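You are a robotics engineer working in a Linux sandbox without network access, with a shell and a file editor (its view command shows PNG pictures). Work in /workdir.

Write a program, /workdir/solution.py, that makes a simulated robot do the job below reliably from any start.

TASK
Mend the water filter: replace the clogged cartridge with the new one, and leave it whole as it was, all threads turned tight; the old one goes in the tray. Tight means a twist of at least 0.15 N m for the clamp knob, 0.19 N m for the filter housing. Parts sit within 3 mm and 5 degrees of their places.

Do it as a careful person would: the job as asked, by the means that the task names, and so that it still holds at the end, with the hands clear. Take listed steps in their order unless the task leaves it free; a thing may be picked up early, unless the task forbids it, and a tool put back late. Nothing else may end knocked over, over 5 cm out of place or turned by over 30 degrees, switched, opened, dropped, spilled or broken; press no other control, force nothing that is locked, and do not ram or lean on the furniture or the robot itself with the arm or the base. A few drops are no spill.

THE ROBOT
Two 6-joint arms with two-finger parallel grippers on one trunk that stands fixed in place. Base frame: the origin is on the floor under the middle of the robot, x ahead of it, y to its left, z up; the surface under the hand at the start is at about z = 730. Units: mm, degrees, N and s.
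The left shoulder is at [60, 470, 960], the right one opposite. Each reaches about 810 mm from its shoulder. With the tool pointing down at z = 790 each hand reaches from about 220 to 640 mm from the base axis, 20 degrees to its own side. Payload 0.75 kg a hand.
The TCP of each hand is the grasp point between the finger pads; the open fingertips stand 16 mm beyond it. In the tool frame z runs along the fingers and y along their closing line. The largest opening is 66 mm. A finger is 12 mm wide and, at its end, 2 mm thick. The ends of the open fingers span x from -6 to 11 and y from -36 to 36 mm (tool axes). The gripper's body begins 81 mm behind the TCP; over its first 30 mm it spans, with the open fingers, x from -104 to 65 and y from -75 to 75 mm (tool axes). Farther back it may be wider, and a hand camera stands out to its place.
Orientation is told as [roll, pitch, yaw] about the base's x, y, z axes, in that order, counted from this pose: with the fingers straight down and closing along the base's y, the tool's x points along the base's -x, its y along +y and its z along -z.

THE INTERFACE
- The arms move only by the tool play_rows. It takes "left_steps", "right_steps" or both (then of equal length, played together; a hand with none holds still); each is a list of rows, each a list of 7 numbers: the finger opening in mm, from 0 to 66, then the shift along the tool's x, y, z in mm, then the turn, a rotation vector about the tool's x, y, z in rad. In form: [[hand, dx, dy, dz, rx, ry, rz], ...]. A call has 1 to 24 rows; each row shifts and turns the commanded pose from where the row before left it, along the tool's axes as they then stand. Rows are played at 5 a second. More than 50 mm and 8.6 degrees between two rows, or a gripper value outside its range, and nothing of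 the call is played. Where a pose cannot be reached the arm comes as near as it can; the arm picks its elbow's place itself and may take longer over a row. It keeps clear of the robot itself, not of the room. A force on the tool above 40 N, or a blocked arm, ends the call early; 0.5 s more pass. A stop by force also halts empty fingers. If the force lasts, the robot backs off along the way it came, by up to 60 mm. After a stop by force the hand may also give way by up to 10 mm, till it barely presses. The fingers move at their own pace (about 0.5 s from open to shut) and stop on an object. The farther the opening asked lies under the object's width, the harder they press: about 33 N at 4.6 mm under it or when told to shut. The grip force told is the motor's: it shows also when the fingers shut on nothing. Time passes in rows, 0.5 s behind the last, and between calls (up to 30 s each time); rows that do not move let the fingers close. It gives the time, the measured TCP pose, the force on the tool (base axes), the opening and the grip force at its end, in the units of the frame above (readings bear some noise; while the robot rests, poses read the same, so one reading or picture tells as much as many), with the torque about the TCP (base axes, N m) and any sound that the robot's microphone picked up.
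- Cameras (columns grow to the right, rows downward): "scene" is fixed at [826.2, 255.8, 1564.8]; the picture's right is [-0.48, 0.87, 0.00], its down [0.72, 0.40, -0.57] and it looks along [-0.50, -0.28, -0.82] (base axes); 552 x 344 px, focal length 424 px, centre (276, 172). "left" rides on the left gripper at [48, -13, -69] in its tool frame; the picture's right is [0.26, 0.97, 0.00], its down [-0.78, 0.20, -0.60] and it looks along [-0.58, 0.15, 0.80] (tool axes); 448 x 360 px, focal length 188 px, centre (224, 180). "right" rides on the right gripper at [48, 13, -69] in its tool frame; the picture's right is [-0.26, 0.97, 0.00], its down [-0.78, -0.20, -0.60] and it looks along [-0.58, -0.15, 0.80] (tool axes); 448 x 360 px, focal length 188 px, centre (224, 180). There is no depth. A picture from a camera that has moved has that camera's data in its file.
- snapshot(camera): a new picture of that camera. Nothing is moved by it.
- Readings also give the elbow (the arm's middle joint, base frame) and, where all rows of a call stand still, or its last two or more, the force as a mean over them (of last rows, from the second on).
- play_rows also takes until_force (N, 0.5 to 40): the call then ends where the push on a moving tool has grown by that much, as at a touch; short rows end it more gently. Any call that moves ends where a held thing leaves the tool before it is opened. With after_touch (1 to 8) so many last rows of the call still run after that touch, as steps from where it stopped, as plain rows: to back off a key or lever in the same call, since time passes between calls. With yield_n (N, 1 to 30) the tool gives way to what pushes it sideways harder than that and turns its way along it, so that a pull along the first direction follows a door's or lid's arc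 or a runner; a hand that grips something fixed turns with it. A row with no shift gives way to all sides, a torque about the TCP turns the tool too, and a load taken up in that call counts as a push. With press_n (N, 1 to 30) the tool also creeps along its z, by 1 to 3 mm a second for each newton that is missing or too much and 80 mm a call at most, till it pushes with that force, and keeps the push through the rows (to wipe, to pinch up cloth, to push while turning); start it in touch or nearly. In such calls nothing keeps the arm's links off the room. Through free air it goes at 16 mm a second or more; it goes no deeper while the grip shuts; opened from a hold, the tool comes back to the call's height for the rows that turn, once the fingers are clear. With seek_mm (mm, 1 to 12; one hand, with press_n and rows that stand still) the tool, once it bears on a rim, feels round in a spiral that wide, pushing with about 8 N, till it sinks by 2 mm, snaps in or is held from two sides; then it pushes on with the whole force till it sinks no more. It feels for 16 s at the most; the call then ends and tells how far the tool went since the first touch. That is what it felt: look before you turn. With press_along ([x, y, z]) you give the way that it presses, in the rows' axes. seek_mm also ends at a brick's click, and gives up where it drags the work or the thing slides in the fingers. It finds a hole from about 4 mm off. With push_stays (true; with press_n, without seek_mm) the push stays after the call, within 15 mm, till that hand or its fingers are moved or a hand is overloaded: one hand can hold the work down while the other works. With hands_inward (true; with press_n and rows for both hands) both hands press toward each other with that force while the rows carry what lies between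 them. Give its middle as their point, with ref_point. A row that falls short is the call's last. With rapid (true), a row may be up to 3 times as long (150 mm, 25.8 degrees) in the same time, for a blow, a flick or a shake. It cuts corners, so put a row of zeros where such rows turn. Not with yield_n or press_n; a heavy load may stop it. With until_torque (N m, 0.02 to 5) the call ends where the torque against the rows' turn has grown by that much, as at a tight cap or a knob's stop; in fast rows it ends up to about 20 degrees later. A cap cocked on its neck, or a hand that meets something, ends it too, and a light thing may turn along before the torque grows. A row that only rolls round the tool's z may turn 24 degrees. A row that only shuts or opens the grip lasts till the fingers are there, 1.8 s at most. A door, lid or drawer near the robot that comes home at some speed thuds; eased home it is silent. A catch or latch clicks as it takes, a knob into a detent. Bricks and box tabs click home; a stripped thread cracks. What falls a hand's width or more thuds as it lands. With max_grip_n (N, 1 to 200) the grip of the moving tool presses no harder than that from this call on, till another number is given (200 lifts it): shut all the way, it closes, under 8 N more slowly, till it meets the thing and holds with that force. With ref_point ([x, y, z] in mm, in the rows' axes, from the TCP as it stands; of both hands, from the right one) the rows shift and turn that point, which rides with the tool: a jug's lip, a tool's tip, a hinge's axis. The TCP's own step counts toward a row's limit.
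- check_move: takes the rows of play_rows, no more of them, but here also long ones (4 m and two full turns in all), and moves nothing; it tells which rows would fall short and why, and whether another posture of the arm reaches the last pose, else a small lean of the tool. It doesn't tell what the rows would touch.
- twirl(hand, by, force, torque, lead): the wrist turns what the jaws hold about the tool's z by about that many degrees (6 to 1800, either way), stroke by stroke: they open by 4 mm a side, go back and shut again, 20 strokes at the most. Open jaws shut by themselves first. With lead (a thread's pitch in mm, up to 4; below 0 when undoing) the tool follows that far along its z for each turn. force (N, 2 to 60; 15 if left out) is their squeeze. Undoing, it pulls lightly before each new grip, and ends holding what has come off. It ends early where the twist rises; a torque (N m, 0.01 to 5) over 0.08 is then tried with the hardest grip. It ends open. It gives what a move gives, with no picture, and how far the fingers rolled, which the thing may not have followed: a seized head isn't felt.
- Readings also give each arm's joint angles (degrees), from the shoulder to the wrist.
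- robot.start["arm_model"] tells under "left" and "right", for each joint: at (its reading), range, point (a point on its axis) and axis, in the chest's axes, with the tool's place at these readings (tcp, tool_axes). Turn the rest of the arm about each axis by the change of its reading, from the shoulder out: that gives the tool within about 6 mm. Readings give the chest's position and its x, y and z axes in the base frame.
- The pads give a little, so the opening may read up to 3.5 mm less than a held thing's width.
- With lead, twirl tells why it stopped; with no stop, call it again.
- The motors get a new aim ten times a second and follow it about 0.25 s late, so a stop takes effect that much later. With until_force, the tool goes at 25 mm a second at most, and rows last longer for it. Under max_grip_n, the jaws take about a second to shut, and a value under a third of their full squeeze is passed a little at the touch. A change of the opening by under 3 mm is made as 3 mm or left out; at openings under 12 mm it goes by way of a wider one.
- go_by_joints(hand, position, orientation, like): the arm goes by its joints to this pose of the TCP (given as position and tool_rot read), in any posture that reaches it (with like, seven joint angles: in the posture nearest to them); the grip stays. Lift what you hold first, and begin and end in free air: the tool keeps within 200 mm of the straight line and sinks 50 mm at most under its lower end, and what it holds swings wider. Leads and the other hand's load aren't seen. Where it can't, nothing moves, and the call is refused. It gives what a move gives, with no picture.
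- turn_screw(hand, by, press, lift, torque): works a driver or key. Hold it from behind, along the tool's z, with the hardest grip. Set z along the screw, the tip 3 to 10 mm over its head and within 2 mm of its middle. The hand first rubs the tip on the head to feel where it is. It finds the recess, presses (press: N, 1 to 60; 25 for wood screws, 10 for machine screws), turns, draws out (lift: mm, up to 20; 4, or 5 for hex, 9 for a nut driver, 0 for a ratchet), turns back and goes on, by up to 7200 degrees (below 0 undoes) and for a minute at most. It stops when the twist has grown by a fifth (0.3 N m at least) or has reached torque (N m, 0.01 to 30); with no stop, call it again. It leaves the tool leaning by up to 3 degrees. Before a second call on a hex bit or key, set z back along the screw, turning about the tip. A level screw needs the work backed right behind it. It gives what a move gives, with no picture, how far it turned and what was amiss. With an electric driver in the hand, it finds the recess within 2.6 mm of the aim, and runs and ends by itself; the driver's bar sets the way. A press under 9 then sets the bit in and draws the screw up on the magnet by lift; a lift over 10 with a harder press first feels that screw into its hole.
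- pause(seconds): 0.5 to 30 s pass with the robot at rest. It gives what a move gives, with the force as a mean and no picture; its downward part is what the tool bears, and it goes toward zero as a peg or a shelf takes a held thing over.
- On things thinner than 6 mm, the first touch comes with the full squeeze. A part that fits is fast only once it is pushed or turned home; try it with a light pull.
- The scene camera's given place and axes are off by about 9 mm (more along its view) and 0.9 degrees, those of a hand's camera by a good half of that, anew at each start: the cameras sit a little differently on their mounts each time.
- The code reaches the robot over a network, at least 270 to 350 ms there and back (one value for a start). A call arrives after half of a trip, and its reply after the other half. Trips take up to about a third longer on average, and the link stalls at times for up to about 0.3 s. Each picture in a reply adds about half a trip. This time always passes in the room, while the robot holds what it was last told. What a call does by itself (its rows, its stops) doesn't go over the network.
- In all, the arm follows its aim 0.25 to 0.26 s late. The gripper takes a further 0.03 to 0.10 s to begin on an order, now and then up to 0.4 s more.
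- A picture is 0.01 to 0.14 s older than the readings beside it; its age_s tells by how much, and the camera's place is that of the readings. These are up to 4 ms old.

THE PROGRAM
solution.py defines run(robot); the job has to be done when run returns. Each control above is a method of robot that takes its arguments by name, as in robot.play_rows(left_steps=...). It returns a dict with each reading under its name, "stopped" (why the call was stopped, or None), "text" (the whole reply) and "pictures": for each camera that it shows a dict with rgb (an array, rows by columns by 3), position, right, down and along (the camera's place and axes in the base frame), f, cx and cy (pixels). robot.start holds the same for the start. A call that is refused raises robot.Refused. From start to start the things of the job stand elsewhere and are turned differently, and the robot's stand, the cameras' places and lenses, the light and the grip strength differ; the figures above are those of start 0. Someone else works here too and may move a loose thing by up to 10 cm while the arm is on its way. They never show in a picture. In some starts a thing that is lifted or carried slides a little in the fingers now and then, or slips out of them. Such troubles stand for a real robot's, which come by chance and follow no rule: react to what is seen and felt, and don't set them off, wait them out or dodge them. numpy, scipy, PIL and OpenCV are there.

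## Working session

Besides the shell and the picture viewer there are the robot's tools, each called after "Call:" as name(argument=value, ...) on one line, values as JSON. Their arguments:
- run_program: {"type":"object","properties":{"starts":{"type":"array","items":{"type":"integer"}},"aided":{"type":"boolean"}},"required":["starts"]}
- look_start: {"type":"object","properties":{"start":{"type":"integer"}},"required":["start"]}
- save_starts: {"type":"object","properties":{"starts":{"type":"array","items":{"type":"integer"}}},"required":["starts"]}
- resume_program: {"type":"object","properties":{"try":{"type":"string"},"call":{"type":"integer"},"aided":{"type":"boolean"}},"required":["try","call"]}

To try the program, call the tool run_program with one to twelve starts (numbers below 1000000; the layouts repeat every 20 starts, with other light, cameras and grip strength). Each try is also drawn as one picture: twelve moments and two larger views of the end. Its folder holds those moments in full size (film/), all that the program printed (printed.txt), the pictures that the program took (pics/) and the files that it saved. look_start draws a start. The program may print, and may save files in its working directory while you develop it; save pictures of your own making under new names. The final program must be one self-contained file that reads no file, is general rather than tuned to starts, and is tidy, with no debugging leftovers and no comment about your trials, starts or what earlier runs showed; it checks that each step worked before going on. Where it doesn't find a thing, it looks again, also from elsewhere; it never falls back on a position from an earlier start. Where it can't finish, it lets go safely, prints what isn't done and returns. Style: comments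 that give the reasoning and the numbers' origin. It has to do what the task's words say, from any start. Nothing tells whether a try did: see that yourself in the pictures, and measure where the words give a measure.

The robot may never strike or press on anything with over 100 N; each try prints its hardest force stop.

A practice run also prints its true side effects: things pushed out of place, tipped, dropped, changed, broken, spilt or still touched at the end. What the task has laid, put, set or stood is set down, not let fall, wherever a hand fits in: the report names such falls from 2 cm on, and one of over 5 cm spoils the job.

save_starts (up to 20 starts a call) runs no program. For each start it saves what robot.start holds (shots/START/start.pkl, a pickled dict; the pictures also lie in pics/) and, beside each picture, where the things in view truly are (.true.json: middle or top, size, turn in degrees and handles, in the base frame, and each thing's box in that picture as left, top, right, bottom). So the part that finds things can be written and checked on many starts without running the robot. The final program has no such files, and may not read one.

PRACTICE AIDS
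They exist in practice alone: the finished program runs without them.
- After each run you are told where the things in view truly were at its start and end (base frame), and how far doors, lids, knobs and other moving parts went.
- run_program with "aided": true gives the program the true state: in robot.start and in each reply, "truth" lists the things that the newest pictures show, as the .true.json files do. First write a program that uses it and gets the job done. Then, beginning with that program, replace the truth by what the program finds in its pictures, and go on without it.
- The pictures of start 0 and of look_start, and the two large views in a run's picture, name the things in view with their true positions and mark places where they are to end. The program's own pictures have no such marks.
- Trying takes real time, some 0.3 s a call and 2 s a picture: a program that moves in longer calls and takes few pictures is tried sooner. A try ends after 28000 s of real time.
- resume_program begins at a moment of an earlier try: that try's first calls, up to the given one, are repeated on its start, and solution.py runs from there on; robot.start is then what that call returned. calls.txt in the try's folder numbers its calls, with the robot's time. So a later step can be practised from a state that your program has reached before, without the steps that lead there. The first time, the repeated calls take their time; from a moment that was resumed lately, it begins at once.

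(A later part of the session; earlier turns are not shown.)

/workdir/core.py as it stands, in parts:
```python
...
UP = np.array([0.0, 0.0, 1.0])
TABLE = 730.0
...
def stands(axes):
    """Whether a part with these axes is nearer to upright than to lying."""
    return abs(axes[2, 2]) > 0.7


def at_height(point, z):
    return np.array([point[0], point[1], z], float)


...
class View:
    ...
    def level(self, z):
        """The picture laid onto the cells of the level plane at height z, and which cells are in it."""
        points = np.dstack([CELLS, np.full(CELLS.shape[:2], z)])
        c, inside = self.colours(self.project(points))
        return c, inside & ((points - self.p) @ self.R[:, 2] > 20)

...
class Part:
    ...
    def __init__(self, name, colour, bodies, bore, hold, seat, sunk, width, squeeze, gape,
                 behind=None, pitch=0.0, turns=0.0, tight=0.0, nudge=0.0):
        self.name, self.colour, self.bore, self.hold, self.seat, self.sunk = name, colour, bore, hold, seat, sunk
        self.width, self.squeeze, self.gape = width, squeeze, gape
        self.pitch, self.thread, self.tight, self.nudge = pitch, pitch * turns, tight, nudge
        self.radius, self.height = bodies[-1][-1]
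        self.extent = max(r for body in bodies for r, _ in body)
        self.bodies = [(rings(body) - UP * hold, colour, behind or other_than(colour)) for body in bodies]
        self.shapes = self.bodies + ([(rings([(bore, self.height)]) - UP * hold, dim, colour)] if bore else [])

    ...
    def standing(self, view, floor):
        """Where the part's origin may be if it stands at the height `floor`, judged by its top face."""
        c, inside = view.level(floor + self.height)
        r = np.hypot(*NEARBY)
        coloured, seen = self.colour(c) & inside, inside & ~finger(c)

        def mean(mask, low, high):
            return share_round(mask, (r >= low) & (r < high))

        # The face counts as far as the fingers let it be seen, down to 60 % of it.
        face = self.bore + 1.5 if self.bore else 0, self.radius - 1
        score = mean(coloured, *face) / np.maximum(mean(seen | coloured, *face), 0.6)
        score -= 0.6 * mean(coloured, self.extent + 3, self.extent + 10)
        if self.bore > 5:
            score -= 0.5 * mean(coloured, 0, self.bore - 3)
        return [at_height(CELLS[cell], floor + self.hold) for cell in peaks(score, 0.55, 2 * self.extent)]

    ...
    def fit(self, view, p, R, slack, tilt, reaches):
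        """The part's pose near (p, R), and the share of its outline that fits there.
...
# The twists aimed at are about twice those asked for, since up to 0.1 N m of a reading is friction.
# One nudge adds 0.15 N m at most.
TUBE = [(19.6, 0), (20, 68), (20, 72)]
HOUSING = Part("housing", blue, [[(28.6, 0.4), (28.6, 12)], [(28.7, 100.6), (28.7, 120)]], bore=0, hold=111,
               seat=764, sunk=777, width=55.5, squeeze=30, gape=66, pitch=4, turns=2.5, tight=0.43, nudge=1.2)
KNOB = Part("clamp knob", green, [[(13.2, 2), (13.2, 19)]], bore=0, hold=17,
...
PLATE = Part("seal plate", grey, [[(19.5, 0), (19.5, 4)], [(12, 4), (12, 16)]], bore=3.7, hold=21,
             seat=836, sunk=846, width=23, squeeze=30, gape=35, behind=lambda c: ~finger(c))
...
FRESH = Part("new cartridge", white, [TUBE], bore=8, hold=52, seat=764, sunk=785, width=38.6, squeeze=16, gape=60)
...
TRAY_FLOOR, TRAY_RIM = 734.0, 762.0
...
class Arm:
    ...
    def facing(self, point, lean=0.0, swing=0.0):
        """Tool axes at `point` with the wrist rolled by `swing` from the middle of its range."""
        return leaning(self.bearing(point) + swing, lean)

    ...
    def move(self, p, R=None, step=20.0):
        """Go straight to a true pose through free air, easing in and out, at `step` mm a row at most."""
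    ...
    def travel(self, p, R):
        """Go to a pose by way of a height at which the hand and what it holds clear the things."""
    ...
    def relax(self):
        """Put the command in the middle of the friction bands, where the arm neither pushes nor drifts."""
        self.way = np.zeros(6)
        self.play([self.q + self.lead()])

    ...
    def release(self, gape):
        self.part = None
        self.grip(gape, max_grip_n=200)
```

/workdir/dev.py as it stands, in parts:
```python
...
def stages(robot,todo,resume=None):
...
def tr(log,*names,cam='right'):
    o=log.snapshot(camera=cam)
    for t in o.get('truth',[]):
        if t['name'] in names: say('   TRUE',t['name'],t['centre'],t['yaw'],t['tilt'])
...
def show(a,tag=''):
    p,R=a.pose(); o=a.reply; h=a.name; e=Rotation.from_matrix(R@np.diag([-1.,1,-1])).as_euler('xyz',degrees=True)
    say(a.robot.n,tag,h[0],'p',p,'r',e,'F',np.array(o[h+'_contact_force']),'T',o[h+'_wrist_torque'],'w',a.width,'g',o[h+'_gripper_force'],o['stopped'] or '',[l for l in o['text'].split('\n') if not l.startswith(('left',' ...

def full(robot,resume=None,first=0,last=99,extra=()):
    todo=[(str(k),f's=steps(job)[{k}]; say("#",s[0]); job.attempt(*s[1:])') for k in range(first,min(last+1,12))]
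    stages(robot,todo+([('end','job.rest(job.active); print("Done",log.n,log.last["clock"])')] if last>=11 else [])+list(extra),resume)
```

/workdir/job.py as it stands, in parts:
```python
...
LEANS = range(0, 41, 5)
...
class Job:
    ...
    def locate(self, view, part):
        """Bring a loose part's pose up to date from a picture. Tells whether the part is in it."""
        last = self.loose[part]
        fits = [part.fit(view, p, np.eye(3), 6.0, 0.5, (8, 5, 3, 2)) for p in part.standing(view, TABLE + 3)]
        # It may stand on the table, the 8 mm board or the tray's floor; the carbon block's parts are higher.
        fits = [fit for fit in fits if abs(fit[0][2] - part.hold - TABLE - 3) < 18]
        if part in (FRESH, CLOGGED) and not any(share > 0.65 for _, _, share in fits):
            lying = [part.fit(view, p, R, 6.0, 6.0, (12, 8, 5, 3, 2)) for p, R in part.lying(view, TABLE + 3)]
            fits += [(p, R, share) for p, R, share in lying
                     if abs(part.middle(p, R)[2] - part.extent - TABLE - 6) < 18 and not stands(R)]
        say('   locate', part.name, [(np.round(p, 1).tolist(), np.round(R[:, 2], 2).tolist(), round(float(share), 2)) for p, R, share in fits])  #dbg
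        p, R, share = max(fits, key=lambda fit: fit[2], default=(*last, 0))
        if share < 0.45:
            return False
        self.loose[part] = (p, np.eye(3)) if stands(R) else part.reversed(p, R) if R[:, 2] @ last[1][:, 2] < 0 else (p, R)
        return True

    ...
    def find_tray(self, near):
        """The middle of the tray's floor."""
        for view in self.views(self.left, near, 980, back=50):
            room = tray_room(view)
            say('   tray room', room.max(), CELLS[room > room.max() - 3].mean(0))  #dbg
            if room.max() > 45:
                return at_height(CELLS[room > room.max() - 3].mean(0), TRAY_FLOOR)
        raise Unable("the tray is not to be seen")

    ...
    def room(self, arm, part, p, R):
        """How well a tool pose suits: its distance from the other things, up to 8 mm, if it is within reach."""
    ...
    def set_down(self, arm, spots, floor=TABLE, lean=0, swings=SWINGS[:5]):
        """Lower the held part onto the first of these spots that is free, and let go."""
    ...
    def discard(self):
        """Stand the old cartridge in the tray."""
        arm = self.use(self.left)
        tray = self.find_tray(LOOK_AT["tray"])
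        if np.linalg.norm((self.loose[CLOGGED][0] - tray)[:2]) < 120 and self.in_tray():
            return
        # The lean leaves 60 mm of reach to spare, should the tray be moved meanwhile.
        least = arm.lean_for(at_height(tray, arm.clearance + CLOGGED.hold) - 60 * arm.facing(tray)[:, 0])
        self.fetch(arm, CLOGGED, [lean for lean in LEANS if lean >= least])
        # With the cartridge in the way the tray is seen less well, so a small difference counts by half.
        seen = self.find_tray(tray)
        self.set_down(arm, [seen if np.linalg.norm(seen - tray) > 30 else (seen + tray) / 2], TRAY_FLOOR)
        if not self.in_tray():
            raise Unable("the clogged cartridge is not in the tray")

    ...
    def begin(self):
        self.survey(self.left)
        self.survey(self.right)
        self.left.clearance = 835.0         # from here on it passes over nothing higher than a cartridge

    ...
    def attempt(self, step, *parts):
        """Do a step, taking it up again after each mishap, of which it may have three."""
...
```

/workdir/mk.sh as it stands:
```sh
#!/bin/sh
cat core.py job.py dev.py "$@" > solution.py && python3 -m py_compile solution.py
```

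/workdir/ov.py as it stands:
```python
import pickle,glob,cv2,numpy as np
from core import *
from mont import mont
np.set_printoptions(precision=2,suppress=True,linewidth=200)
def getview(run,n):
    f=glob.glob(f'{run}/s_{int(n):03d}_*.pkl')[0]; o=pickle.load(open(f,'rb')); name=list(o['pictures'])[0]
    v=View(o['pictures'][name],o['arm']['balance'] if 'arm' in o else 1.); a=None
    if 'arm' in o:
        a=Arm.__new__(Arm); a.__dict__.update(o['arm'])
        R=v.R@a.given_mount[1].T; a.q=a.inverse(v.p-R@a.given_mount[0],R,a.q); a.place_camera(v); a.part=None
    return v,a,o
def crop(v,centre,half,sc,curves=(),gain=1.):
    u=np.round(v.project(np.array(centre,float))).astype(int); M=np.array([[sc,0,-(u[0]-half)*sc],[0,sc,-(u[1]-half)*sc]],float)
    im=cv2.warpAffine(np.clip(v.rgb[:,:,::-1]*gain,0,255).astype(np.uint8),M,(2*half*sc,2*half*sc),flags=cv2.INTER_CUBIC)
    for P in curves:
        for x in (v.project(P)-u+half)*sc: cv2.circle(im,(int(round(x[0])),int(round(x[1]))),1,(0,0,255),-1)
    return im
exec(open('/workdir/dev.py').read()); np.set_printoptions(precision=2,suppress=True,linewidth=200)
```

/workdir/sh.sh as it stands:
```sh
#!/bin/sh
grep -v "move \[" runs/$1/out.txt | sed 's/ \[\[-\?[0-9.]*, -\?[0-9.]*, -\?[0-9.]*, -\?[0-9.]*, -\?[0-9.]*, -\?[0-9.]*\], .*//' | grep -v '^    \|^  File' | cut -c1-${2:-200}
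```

View /workdir/tmp/z.png

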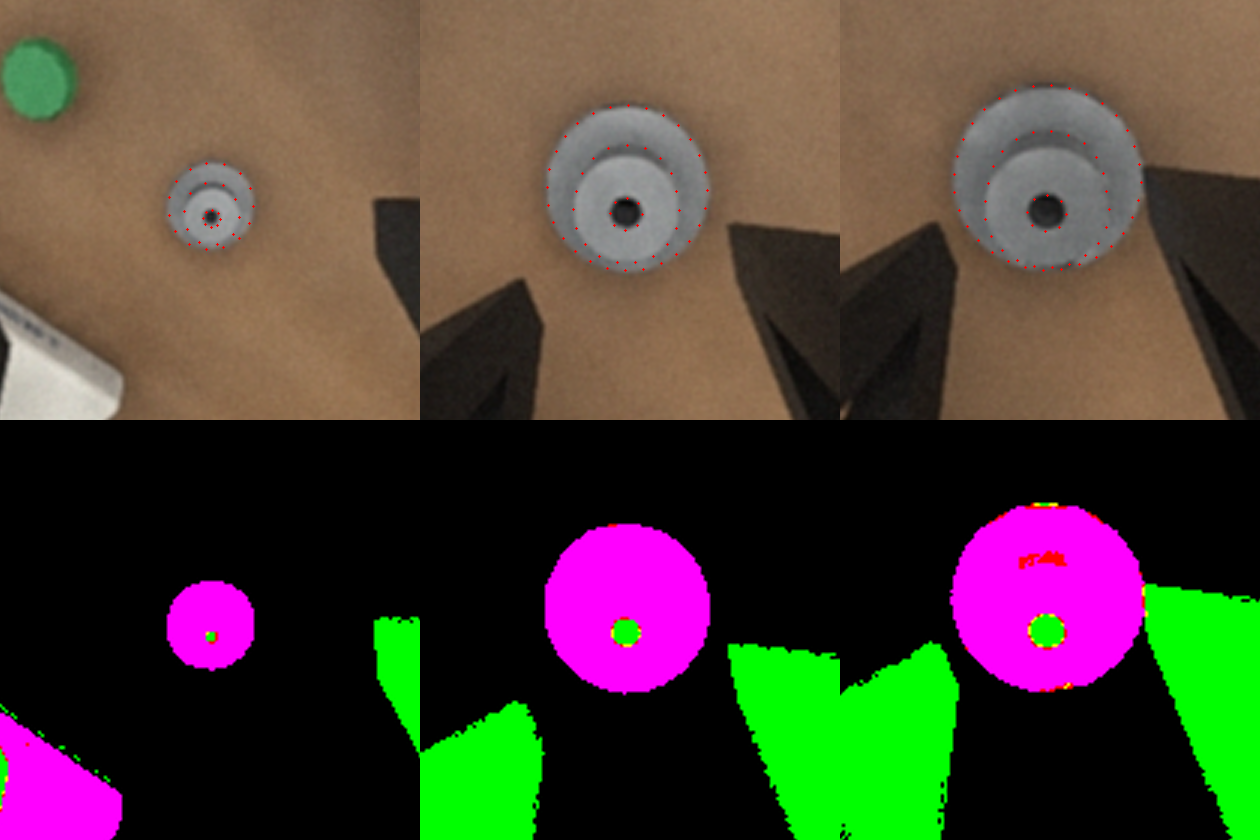

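```bash
cd /workdir && python3 - <<'E'
s=open('job.py').read()
s=s.replace('''        fits = [part.fit(view, p, np.eye(3), 6.0, 0.5, (8, 5, 3, 2)) for p in part.standing(view, TABLE + 3)]
''','''        # A first guess may be 12 mm off, which is the more pixels the nearer the part is.
        reaches = max(8, int(12 * view.f / np.linalg.norm(view.p - last[0]))), 8, 5, 3, 2
        guesses = part.standing(view, TABLE + 3) + [last[0]] * int(stands(last[1]))
        fits = [part.fit(view, p, np.eye(3), 6.0, 0.5, reaches) for p in guesses]
''')
s=s.replace('''            lying = [part.fit(view, p, R, 6.0, 6.0, (12, 8, 5, 3, 2)) for p, R in part.lying(view, TABLE + 3)]
''','''            guesses = part.lying(view, TABLE + 3) + [last] * (not stands(last[1]))
            lying = [part.fit(view, p, R, 6.0, 6.0, (reaches[0],) + reaches) for p, R in guesses]
''')
s=s.replace('''            if room.max() > 45:
''','''            # Of the whole tray it is 65 mm; where a part of it is hidden, it is less and the middle is wrong.
            if room.max() > 58:
''')
s=s.replace('''        # With the cartridge in the way the tray is seen less well, so a small difference counts by half.
        seen = self.find_tray(tray)
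        self.set_down(arm, [seen if np.linalg.norm(seen - tray) > 30 else (seen + tray) / 2], TRAY_FLOOR)
''','''        # A last look is taken from beside the tray, where the cartridge does not hide it.
        self.set_down(arm, [self.find_tray(tray - [0, 110, 0])], TRAY_FLOOR)
''')
open('job.py','w').write(s)
E
cat > x.py <<'E'
def run(robot):
    full(robot)
E
./mk.sh x.py
```

```text
(no output)
```

Call:
run_program(starts=[5], aided=true)

```text
start 5: the program ran to its end; ended at 1228 s after 781 calls; force stops 0; side effects: none; picture: runs/027_start5/film.png
truly, at the start (base frame, mm): water filter base middle [483.0, -227.0, 828.0], turned -92.0 degrees; new cartridge middle [475.0, 20.0, 774.0], turned -90.0 degrees; seal plate middle [486.0, -150.0, 844.0], turned -92.0 degrees; carbon block middle [482.0, -250.0, 800.0], turned -92.0 degrees; seal plate middle [482.0, -250.0, 844.0], turned -92.0 degrees; filter housing middle [486.0, -150.0, 824.0], turned -92.0 degrees; filter housing middle [482.0, -250.0, 824.0], turned -92.0 degrees; clogged cartridge middle [486.0, -150.0, 800.0], turned -92.0 degrees; filter scrap top [498.0, 185.0, 734.0], turned -89.0 degrees; cartridge board middle [475.0, 20.0, 734.0], turned -90.0 degrees; tray middle [498.0, 185.0, 746.0], turned -89.0 degrees
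truly, at the end (base frame, mm): water filter base middle [483.0, -234.0, 828.0], turned -93.0 degrees; new cartridge middle [487.0, -156.0, 800.0], turned -149.0 degrees; seal plate middle [487.0, -157.0, 844.0], turned -109.0 degrees; carbon block middle [482.0, -257.0, 800.0], turned -93.0 degrees; seal plate middle [482.0, -257.0, 844.0], turned -93.0 degrees; filter housing middle [487.0, -157.0, 824.0], turned 0.0 degrees; clamp knob middle [482.0, -257.0, 861.0], turned -93.0 degrees; filter housing middle [482.0, -257.0, 824.0], turned -93.0 degrees; clogged cartridge middle [499.0, 190.0, 770.0], turned -34.0 degrees; filter scrap top [499.0, 185.0, 734.0], turned -89.0 degrees; tray middle [499.0, 185.0, 746.0], turned -89.0 degrees; cartridge board middle [475.0, 20.0, 734.0], turned -90.0 degrees
Done 781 1227.9
```

```bash
cd /workdir; ./sh.sh 027_start5 170 | grep -v "creep to\|^   hold\|^   off\| look True\|STATE\|=====\|undo\|confirm" | cut -c1-170 | head -150
```

```text
# find the filter
5 survey left mount 1.00 [ 478. -160.    2.]
   clogged [48.2 93.8 96.6]
15 survey right mount 0.99 [ 480.  -160.    -2.4]
   clogged [125.7  77.7  57.2]
# draw the filter within reach
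38 slide r p [ 489.3 -152.3  874.7] r [ 1.  -1.4 39.2] F [14.9 23.4 -2.1] T [-0.32, -0.1, 0.35] w 55.6 g 29.1  
39 slide r p [ 484.5 -170.5  874.6] r [ 1.5 -0.9 39.2] F [ 9.1 22.7  0. ] T [-0.31, -0.02, 0.2] w 55.8 g 29.4  
   camera off [-1.59, -0.72] [0.002]
# take the housing out
   set down housing [ 330 -330] option 0 room 8.0
   creep blocked at 842.6 [[-0.2, -0.2, 0.0, 2.2], [0.3, -0.2, -0.1, 2.4], [-0.3, -0.3, 0.2, 3.2], [0.2, 0.5, 0.4, 2.2], [0.1, -0.1, 2.6, 13.3]]
# take the clamp knob out
   set down clamp knob [ 325 -175] option 0 room 8.0
   creep blocked at 748.1 [[-0.5, 0.4, 0.2, 2.3], [-0.9, 0.7, -0.1, 2.8], [0.8, -0.2, 0.3, 2.2], [-0.2, -0.6, -0.1, 1.7], [1.3, 0.1, 2.3, 7.6]]
# take the seal plate out
   creep blocked at 858.8 [[-0.4, 0.0, -0.9, 2.5], [-0.1, 0.5, -0.1, 2.6], [0.7, 0.0, 0.2, 3.0], [-0.1, 0.2, -0.1, 3.3], [0.8, 0.1, 1.8, 8.7]]
   set down seal plate [320 -90] option 0 room 8.0
   creep blocked at 752.4 [[0.3, -0.4, 1.0, 1.4], [-0.2, 0.2, -0.1, 2.1], [1.7, 0.4, -0.4, 1.3], [0.7, 0.3, -0.1, 1.8], [0.3, 0.1, 2.2, 7.8]]
# take the clogged cartridge out
   set down clogged cartridge [315  10] option 0 room 8.0
   creep blocked at 783.6 [[-2.7, -0.3, -2.5, 2.1], [0.5, -0.5, -1.1, 1.6], [-0.0, 0.7, -0.4, 3.8], [0.8, 0.7, 2.9, 7.0], [1.9, 0.7, 6.2, 7.8]]
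# put the clogged cartridge in the tray
   tray room 68.0 [501. 203.]
   locate clogged cartridge [([314.6, 23.6, 784.7], [-0.0, -0.0, 1.0], 0.88), ([315.2, 22.8, 782.1], [-0.0, 0.0, 1.0], 0.94)]
   plan clogged cartridge left option 0 room 8.0 None
   locate clogged cartridge [([314.1, 21.2, 787.5], [-0.0, 0.0, 1.0], 0.85), ([406.2, 54.5, 787.3], [0.0, -0.0, 1.0], 0.08), ([314.1, 21.1, 787.4], [-0.0, 0.0, 1.0], 0.85
   locate clogged cartridge [([314.4, 20.7, 787.2], [-0.0, -0.0, 1.0], 0.76), ([314.4, 20.8, 787.3], [-0.0, -0.0, 1.0], 0.74)]
   tray room 68.0 [501.2 206.5]
   set down clogged cartridge [501.2 206.5 734. ] option 0 room 8.0
   creep blocked at 791.6 [[2.1, 0.2, 0.6, 2.3], [2.1, -0.8, 2.9, 2.9], [0.5, -0.7, 0.2, 2.4], [0.9, -0.6, 3.1, 6.4], [2.2, -0.8, 6.4, 11.1]]
   locate clogged cartridge [([501.9, 207.6, 787.7], [-0.0, -0.0, 1.0], 0.87), ([502.0, 207.5, 787.5], [-0.0, -0.0, 1.0], 0.89)]
   in tray by 64.0
# put the new cartridge in
   locate new cartridge [([483.4, 35.3, 790.3], [-0.0, -0.0, 1.0], 0.83), ([502.9, -316.8, 787.1], [0.0, 0.0, 1.0], 0.08), ([500.0, 70.0, 790.0], [0.0, 0.0, 1.0], 0.0)]
   plan new cartridge left option 23 room 8.0 park
   locate new cartridge [([481.8, 35.4, 796.3], [0.01, -0.01, 1.0], 0.85), ([448.0, -51.5, 787.2], [0.0, -0.0, 1.0], 0.1), ([510.3, -379.7, 784.8], [0.0, -0.0, 1.0], 0.03
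   locate new cartridge [([482.1, 35.1, 796.0], [0.01, -0.0, 1.0], 0.81), ([465.6, -207.8, 784.3], [0.0, 0.0, 1.0], 0.09), ([746.5, -58.3, 784.3], [0.0, 0.0, 1.0], 0.07),
   set down new cartridge [315  10] option 0 room 8.0
   creep blocked at 788.2 [[0.2, -0.1, 0.3, 1.7], [-1.3, 0.6, -0.8, 2.1], [-0.2, -0.8, 0.7, 3.5], [2.4, -0.8, 3.9, 5.2], [4.0, -0.4, 6.9, 13.8]]
   locate new cartridge [([319.3, 1.1, 784.9], [0.0, -0.0, 1.0], 1.0), ([319.6, 1.5, 783.5], [0.0, -0.0, 1.0], 1.0)]
   plan new cartridge right option 0 room 8.0 None
   locate new cartridge [([318.0, -0.7, 783.9], [-0.0, -0.0, 1.0], 1.0), ([755.8, 482.1, 780.0], [-0.0, 0.0, 1.0], 0.08), ([678.0, 556.0, 785.0], [0.0, 0.0, 1.0], 0.0), (
   locate new cartridge [([317.7, -0.8, 783.9], [-0.0, -0.0, 1.0], 1.0), ([454.0, 556.0, 785.0], [0.0, 0.0, 1.0], 0.0), ([758.0, 272.0, 785.0], [0.0, 0.0, 1.0], 0.0), ([4
   creep blocked at 816.9 [[-0.4, 0.6, -0.2, 2.5], [-0.1, 0.4, -0.1, 1.9], [0.4, 0.6, 0.8, 2.9], [0.4, 0.2, 1.6, 5.7], [0.7, -0.1, 4.1, 16.0]]
   foot at 764.9 off [  0.6   0.3 816.9] (0, 0)
486 rise new cartridge 1.025672424363961 share 0.40
# put the seal plate in
   locate seal plate [([314.7, -90.6, 753.6], [-0.0, -0.0, 1.0], 0.26), ([623.8, -202.0, 753.8], [-0.0, -0.0, 1.0], 0.1), ([474.5, -100.8, 753.9], [-0.0, 0.0, 1.0], 0.18)
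   plan seal plate right option 0 room 8.0 None
   locate seal plate [([315.1, -93.4, 755.0], [-0.0, 0.0, 1.0], 0.24), ([699.0, 383.6, 764.3], [0.0, 0.0, 1.0], 0.14), ([547.9, -173.8, 751.3], [-0.0, -0.0, 1.0], 0.12), 
   locate seal plate [([311.0, -93.8, 763.5], [-0.0, -0.0, 1.0], 0.21), ([485.8, -92.2, 754.3], [0.0, 0.0, 1.0], 0.14), ([579.6, -102.8, 755.7], [0.0, -0.0, 1.0], 0.21), 
   creep blocked at 874.9 [[0.4, -0.4, -0.6, 3.1], [0.5, 0.1, 0.7, 3.2], [-0.3, 0.2, 0.9, 2.2], [0.2, 0.2, 1.1, 9.5]]
   foot at 853.9 off [  0.    0.3 874.9] (0, 0)
   creep blocked at 858.9 [[-0.6, -0.8, -1.4, 1.0], [-0.1, 0.0, -0.1, 2.5], [0.1, 0.1, 0.5, 2.0], [0.3, -0.0, 1.3, 3.2], [0.3, 0.1, 2.1, 7.7]]
   foot at 837.9 off [  0.2   0.3 858.9] (0, 0)
# put the clamp knob in
   locate clamp knob [([323.4, -173.2, 748.2], [-0.0, -0.0, 1.0], 0.92), ([324.1, -172.5, 744.9], [-0.0, -0.0, 1.0], 0.92)]
   plan clamp knob right option 0 room 8.0 None
   locate clamp knob [([323.4, -174.1, 747.6], [-0.0, -0.0, 1.0], 1.0), ([323.5, -174.1, 747.3], [-0.0, 0.0, 1.0], 1.0)]
   locate clamp knob [([323.2, -174.0, 747.2], [-0.0, 0.0, 1.0], 0.89), ([323.3, -174.0, 747.0], [-0.0, 0.0, 1.0], 0.89)]
   creep blocked at 749.2 [[-0.1, 0.4, 0.3, 2.8], [0.9, 0.5, 1.0, 3.3], [-0.4, -0.3, -0.1, 3.1], [-0.1, 0.2, -0.9, 2.2], [0.3, 0.4, 1.9, 8.6]]
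   creep blocked at 874.2 [[0.3, 0.2, -0.6, 1.6], [0.5, -0.7, -0.4, 3.0], [-0.3, -0.6, 0.2, 3.0], [0.1, -0.3, 0.1, 1.3], [0.2, -0.8, 2.2, 12.6]]
   foot at 857.2 off [  0.6  -0.5 874.2] (0, 0)
585 stroke r p [ 484.4 -169.3  876.4] r [   0.2   -0.3 -109.1] F [2.3 1.2 1.5] T [0.0, 0.14, 0.01] w 26.2 g 10.5  
590 stroke r p [ 484.8 -169.7  875.9] r [   0.3   -0.2 -109.3] F [ 0.2 -0.5  1. ] T [-0.06, 0.07, 0.07] w 26.2 g 9.8  
595 stroke r p [ 485.5 -169.3  875.1] r [   0.5   -0.  -108.7] F [3.2 1.9 0.3] T [-0.09, 0.13, 0.06] w 26.2 g 10.8  
605 stroke r p [ 484.3 -170.7  871.2] r [  -0.1   -0.2 -109.3] F [-1.1 -2.  -0.6] T [0.04, -0.1, 0.03] w 26.2 g 10.6  
610 stroke r p [ 484.7 -169.7  871.3] r [   0.1    0.  -109.1] F [ 2.5  0.6 -0.6] T [-0.1, 0.15, 0.05] w 26.2 g 10.1  
615 stroke r p [ 484.9 -169.5  870.9] r [   0.2    0.1 -109.3] F [-0.1 -0.4  0.3] T [-0.02, 0.12, 0.03] w 26.2 g 9.7  
620 stroke r p [ 485.2 -169.9  869.8] r [   0.2    0.1 -109.2] F [4.8 2.9 1.9] T [-0.05, 0.27, 0.01] w 26.2 g 10.1  
625 stroke r p [ 486.2 -170.8  869.4] r [  0.1  -0.5 -25.4] F [2.  0.  0.1] T [-0.09, -0.01, -0.19] w 25.3 g 10.7 stopped in row 12 (right hand): the torque grew by the a
627 rise clamp knob 0.09692259498183375 share 0.68
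   twist 0.18 swing 18.5 25.5 [4.5, 2.7, 2.5] 
   twist 0.13 swing 16.5 25.3 [4.1, 3.8, 1.9] 
   twist 0.08 swing 14.2 25.1 [4.4, 3.7, 2.9] 
   twist 0.16 swing 12.8 24.9 [-0.9, 0.5, 0.6] 
   twist 0.24 swing 10.6 24.8 [-1.1, -2.3, -0.4] 
   twist 0.27 swing 8.9 24.8 [4.6, 3.6, 1.9] 
   twist 0.28 swing 7.1 24.8 [-4.9, -3.9, 0.1] 
   twist 0.33 swing 5.2 24.8 [5.0, 3.1, 3.5] 
   twist 0.31 swing 3.5 24.8 [1.6, 0.9, -0.2] 
   twist 0.37 swing 1.4 24.8 [5.4, 4.4, 4.0] 
# put the housing in
   locate housing [([330.9, -331.4, 840.8], [-0.0, 0.0, 1.0], 0.69), ([504.1, -261.7, 857.3], [0.0, 0.0, 1.0], 0.45), ([331.1, -331.2, 839.9], [-0.0, 0.0, 1.0], 0.68)]
   plan housing right option 0 room 8.0 None
   locate housing [([329.6, -331.4, 841.0], [-0.0, 0.0, 1.0], 0.69), ([510.4, -258.7, 850.4], [-0.0, -0.0, 1.0], 0.17), ([584.3, -237.2, 844.4], [0.0, -0.0, 1.0], 0.17), 
   locate housing [([329.3, -331.5, 841.1], [-0.0, 0.0, 1.0], 0.62), ([515.0, -257.5, 848.8], [-0.0, 0.0, 1.0], 0.16), ([622.4, -228.9, 844.7], [0.0, -0.0, 1.0], 0.16), (
   creep blocked at 885.0 [[-0.3, -0.2, -0.0, 1.7], [0.5, -0.3, -0.0, 1.7], [0.1, -0.1, 0.3, 2.1], [-0.3, 0.2, 0.5, 5.8], [-0.3, 0.1, 3.2, 10.4]]
   foot at 774.0 off [ -0.3  -0.1 885. ] (0, 0)
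708 stroke r p [ 484.5 -168.4  882.6] r [  -0.5   -0.  -108.8] F [1.9 0.3 0. ] T [0.07, 0.32, 0.06] w 56.5 g 10.7  
713 stroke r p [ 483.8 -169.2  879.6] r [  -0.6   -0.1 -108.7] F [-0.2 -0.5 -0.1] T [-0.03, 0.39, 0.08] w 55.4 g 12.0  
718 stroke r p [ 484.2 -169.2  876.8] r [  -0.5   -0.2 -109. ] F [-1.7 -1.4  0.3] T [0.01, 0.27, 0.06] w 57.1 g 11.6  
723 stroke r p [ 484.7 -169.9  876.7] r [  0.3  -0.2 164.9] F [-2.6 -2.1  0.3] T [0.01, -0.18, -0.13] w 55.4 g 11.6 stopped in row 3 (right hand): the torque grew by the 
725 rise housing 0.4300273944295441 share 0.44
   twist 0.18 swing 20.0 56.7 [2.9, 1.2, 0.6] 
   twist 0.10 swing 19.1 56.7 [-5.2, -4.0, 0.0] 
   twist 0.17 swing 17.8 56.7 [3.6, 1.7, -0.7] 
   twist 0.23 swing 16.8 56.7 [3.3, 1.1, 0.3] 
   twist 0.23 swing 15.4 56.7 [4.6, 2.9, 2.8] 
   twist 0.25 swing 14.4 56.7 [4.8, 2.6, 0.8] 
   twist 0.28 swing 13.2 56.7 [5.1, 3.0, 2.7] 
   twist 0.27 swing 12.5 56.7 [-3.8, -2.1, -0.2] 
   twist 0.26 swing 11.0 56.7 [1.5, -0.6, -0.3] 
   twist 0.30 swing 10.2 56.7 [5.6, 2.4, 2.0] 
   twist 0.30 swing 8.8 56.7 [4.4, 3.0, 2.3] 
   twist 0.31 swing 8.1 56.7 [-4.0, -2.8, -0.3] 
   twist 0.33 swing 6.7 56.7 [4.9, 3.2, -0.5] 
   twist 0.36 swing 5.5 56.7 [-0.5, -0.9, 0.0] 
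   twist 0.31 swing 4.5 56.7 [1.0, -1.2, -0.1] 
   twist 0.35 swing 3.1 56.7 [5.8, 2.7, 2.2] 
   twist 0.39 swing 2.1 56.7 [4.9, 1.9, 1.9] 
   twist 0.39 swing 0.7 56.7 [4.7, 2.9, 1.3] 
   twist 0.40 swing -0.2 56.7 [-5.3, -4.1, 0.1] 
   twist 0.39 swing -1.8 56.7 [2.8, 0.6, -0.3] 
   twist 0.41 swing -2.8 56.7 [5.3, 2.0, 1.6] 
   twist 0.40 swing -3.7 56.7 [-4.8, -3.5, 0.1] 
   twist 0.62 swing -4.5 56.7 [2.8, 1.1, 0.6] 
# slide the filter back
772 slide r p [ 496.1 -159.4  871.8] r [-0.1  1.4 34.6] F [-20.1 -18.8   2.5] T [0.3, 0.01, -0.15] w 56.7 g 29.7  
773 slide r p [ 501.4 -153.9  871.7] r [-0.2  2.  34.7] F [-23.9 -22.5   2.8] T [0.26, 0.08, -0.09] w 56.7 g 29.7  
   twist 0.26 swing -1.6 56.7 [-4.7, -3.9, -0.1] 
   twist 0.60 swing -1.6 56.7 [-4.2, -4.5, -0.1] 
```

View /workdir/runs/027_start5/film.png

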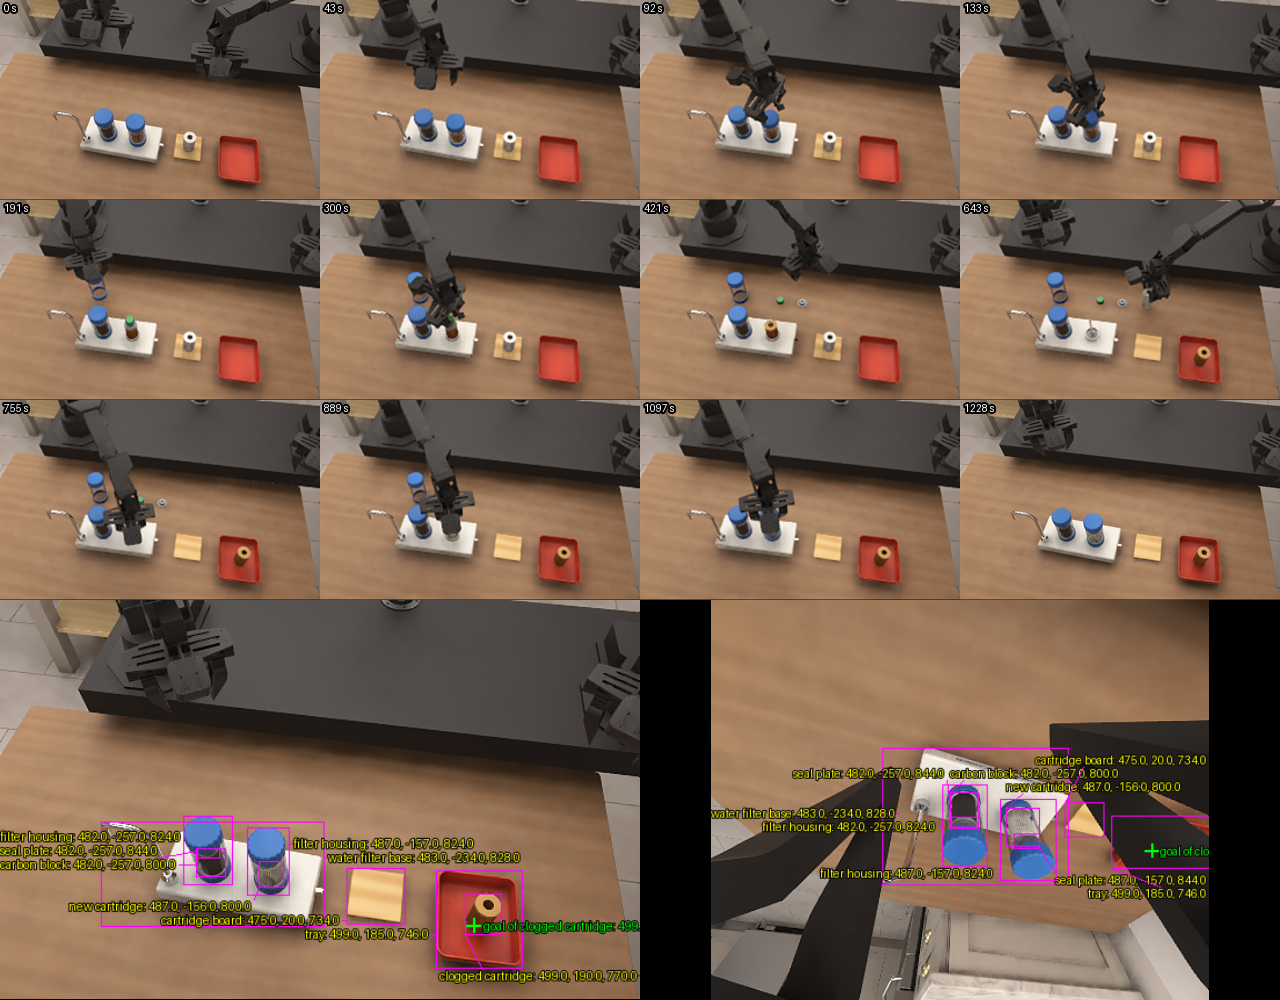

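```bash
cd /workdir && python3 - <<'E'
s=open('core.py').read()
s=s.replace('''        self.radius, self.height = bodies[-1][-1]
        self.extent = max(r for body in bodies for r, _ in body)
''','''        self.height = bodies[-1][-1][1]
        self.extent, self.widest_at = max(rim for body in bodies for rim in body)
''')
s=s.replace('''judged by its top face."""
        c, inside = view.level(floor + self.height)''','''judged by its widest face."""
        c, inside = view.level(floor + self.widest_at)''')
s=s.replace("face = self.bore + 1.5 if self.bore else 0, self.radius - 1","face = self.bore + 1.5 if self.bore else 0, self.extent - 1")
s=s.replace("tight=0.43, nudge=1.2","tight=0.39, nudge=1.0").replace("# One nudge adds 0.15 N m at most.","# One nudge adds 0.3 N m at most.")
open('core.py','w').write(s)
E
grep -n "\.radius" core.py job.py; cat > an24.py <<'E'
from ov import *
import re
for run in ('runs/022_start4','runs/027_start5'):
  for f in sorted(glob.glob(run+'/s_*right.pkl')):
    n=int(f[-13:-10])
    if not 486<n<530: continue
    v,a,o=getview(run,n)
    if o['part']: continue
    t=[x['centre'] for x in o['truth'] if x['name']=='seal plate']
    re0=max(8,int(12*v.f/np.linalg.norm(v.p-[320,-90,750])))
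    print(n,t[:1],[(q[:2].tolist(),p.round(1).tolist(),round(float(s),2)) for q in PLATE.standing(v,733) for p,R,s in [PLATE.fit(v,q,np.eye(3),6.,.5,(re0,8,5,3,2))]][:3])
E
python3 an24.py
cat > x.py <<'E'
def drop(a,xy,swing,lean=55):
    p=at_height(xy,800); a.travel(p+UP*40,a.facing(p,lean,swing)); a.move(p); a.release(66); a.move(p+UP*60); a.relax()
    a.robot.pause(seconds=2); tr(a.robot,'new cartridge',cam=a.name)
def run(robot):
    F='job.attempt(job.fetch,r,FRESH); tr(log,"new cartridge"); show(r)'
    stages(robot,[('a','job.begin()'),('b','job.attempt(job.fetch,l,FRESH,LEANS)'),
      ('c','drop(l,(340,60),-90); job.loose[FRESH]=np.array([340,60,782.]),np.eye(3)'),('d',F),
      ('e','drop(r,(350,-90),90); job.loose[FRESH]=np.array([350,-90,782.]),np.eye(3)'),('f',F),
      ('g','drop(r,(300,-30),-70); job.loose[FRESH]=np.array([300,-30,782.]),np.eye(3)'),('h',F)])
E
./mk.sh x.py
```

```text
508 [[319.0, -89.0, 738.0]] [([320.0, -92.0], [316.5, -90.5, 749.2], 0.64), ([466.0, -344.0], [461.7, -341.1, 750.7], 0.06), ([442.0, -380.0], [439.6, -378.8, 753.4], 0.28)]
509 [[319.0, -89.0, 738.0]] [([322.0, -90.0], [317.6, -90.5, 748.1], 0.63), ([466.0, -344.0], [462.1, -341.5, 751.1], 0.09), ([446.0, -378.0], [441.5, -376.9, 754.2], 0.31)]
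513 [[319.0, -89.0, 738.0]] [([320.0, -86.0], [323.0, -84.9, 751.5], 0.76), ([642.0, -128.0], [641.6, -121.0, 754.0], 0.2), ([560.0, -66.0], [556.7, -62.2, 750.9], 0.24)]
517 [[319.0, -89.0, 738.0]] [([320.0, -88.0], [321.7, -87.3, 750.5], 0.87), ([642.0, -168.0], [643.9, -168.2, 760.1], 0.04), ([536.0, -188.0], [534.2, -194.5, 753.9], 0.08)]
519 [[319.0, -89.0, 738.0]] [([320.0, -88.0], [321.0, -87.5, 751.1], 0.71), ([582.0, -162.0], [584.4, -161.5, 761.8], 0.06), ([696.0, -156.0], [695.7, -150.9, 751.0], 0.2)]
491 [[309.0, -94.0, 738.0]] [([318.0, -90.0], [319.9, -88.8, 750.9], 0.85), ([444.0, -106.0], [445.5, -103.9, 755.4], 0.24), ([392.0, 558.0], [389.8, 560.0, 758.1], 0.14)]
495 [[309.0, -94.0, 738.0]] [([318.0, -92.0], [318.7, -90.5, 751.6], 0.91), ([562.0, -182.0], [561.3, -176.0, 749.5], 0.08), ([494.0, 448.0], [493.1, 448.9, 756.2], 0.11)]
497 [[309.0, -94.0, 738.0]] [([318.0, -92.0], [318.5, -90.5, 752.0], 0.8), ([488.0, -176.0], [482.1, -177.1, 749.3], 0.2), ([620.0, -104.0], [619.7, -103.0, 753.7], 0.21)]
```

Call:
run_program(starts=[8], aided=true)

```text
start 8: the program ran to its end; ended at 836 s after 465 calls; force stops 0; side effects: none; picture: runs/028_start8/film.png
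truly, at the start (base frame, mm): water filter base middle [534.0, -196.0, 828.0], turned -92.0 degrees; new cartridge middle [525.0, 70.0, 774.0], turned -90.0 degrees; seal plate middle [537.0, -119.0, 844.0], turned -92.0 degrees; carbon block middle [533.0, -219.0, 800.0], turned -92.0 degrees; seal plate middle [533.0, -219.0, 844.0], turned -92.0 degrees; filter housing middle [537.0, -119.0, 824.0], turned -92.0 degrees; filter housing middle [533.0, -219.0, 824.0], turned -92.0 degrees; clogged cartridge middle [537.0, -119.0, 800.0], turned -92.0 degrees; filter scrap top [548.0, 241.0, 734.0], turned -90.0 degrees; cartridge board middle [525.0, 70.0, 734.0], turned -90.0 degrees; tray middle [548.0, 241.0, 746.0], turned -90.0 degrees
truly, at the end (base frame, mm): water filter base middle [534.0, -196.0, 828.0], turned -92.0 degrees; new cartridge middle [224.0, -70.0, 750.0], turned -126.0 degrees; seal plate middle [537.0, -119.0, 844.0], turned -92.0 degrees; carbon block middle [533.0, -219.0, 800.0], turned -92.0 degrees; seal plate middle [533.0, -219.0, 844.0], turned -92.0 degrees; clamp knob middle [537.0, -119.0, 861.0], turned -92.0 degrees; filter housing middle [537.0, -119.0, 824.0], turned -92.0 degrees; filter housing middle [533.0, -219.0, 824.0], turned -92.0 degrees; clogged cartridge middle [537.0, -119.0, 800.0], turned -92.0 degrees; filter scrap top [548.0, 241.0, 734.0], turned -90.0 degrees; tray middle [548.0, 241.0, 746.0], turned -90.0 degrees; cartridge board middle [525.0, 70.0, 734.0], turned -90.0 degrees
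Mishap: the new cartridge slipped out of the right hand
Mishap: the right arm cannot reach [-66.  56. 884.]
Mishap: the right arm cannot reach [-70.  60. 903.]
Mishap: the right arm cannot reach [-71.  56. 881.]
 + "_joint angles"])[REAL_JOINTS])
                          ^^^^^^^^^^^^^^^^^^^^^^^^^^^^^^^^^^^^^^^^^^^^^^^^^^^^^^^^^^
  File "solution.py", line 522, in inverse
    raise Unable("the %s arm cannot reach %s" % (self.name, np.round(p)))
<run_path>.Unable: the right arm cannot reach [-71.  56. 881.]
```

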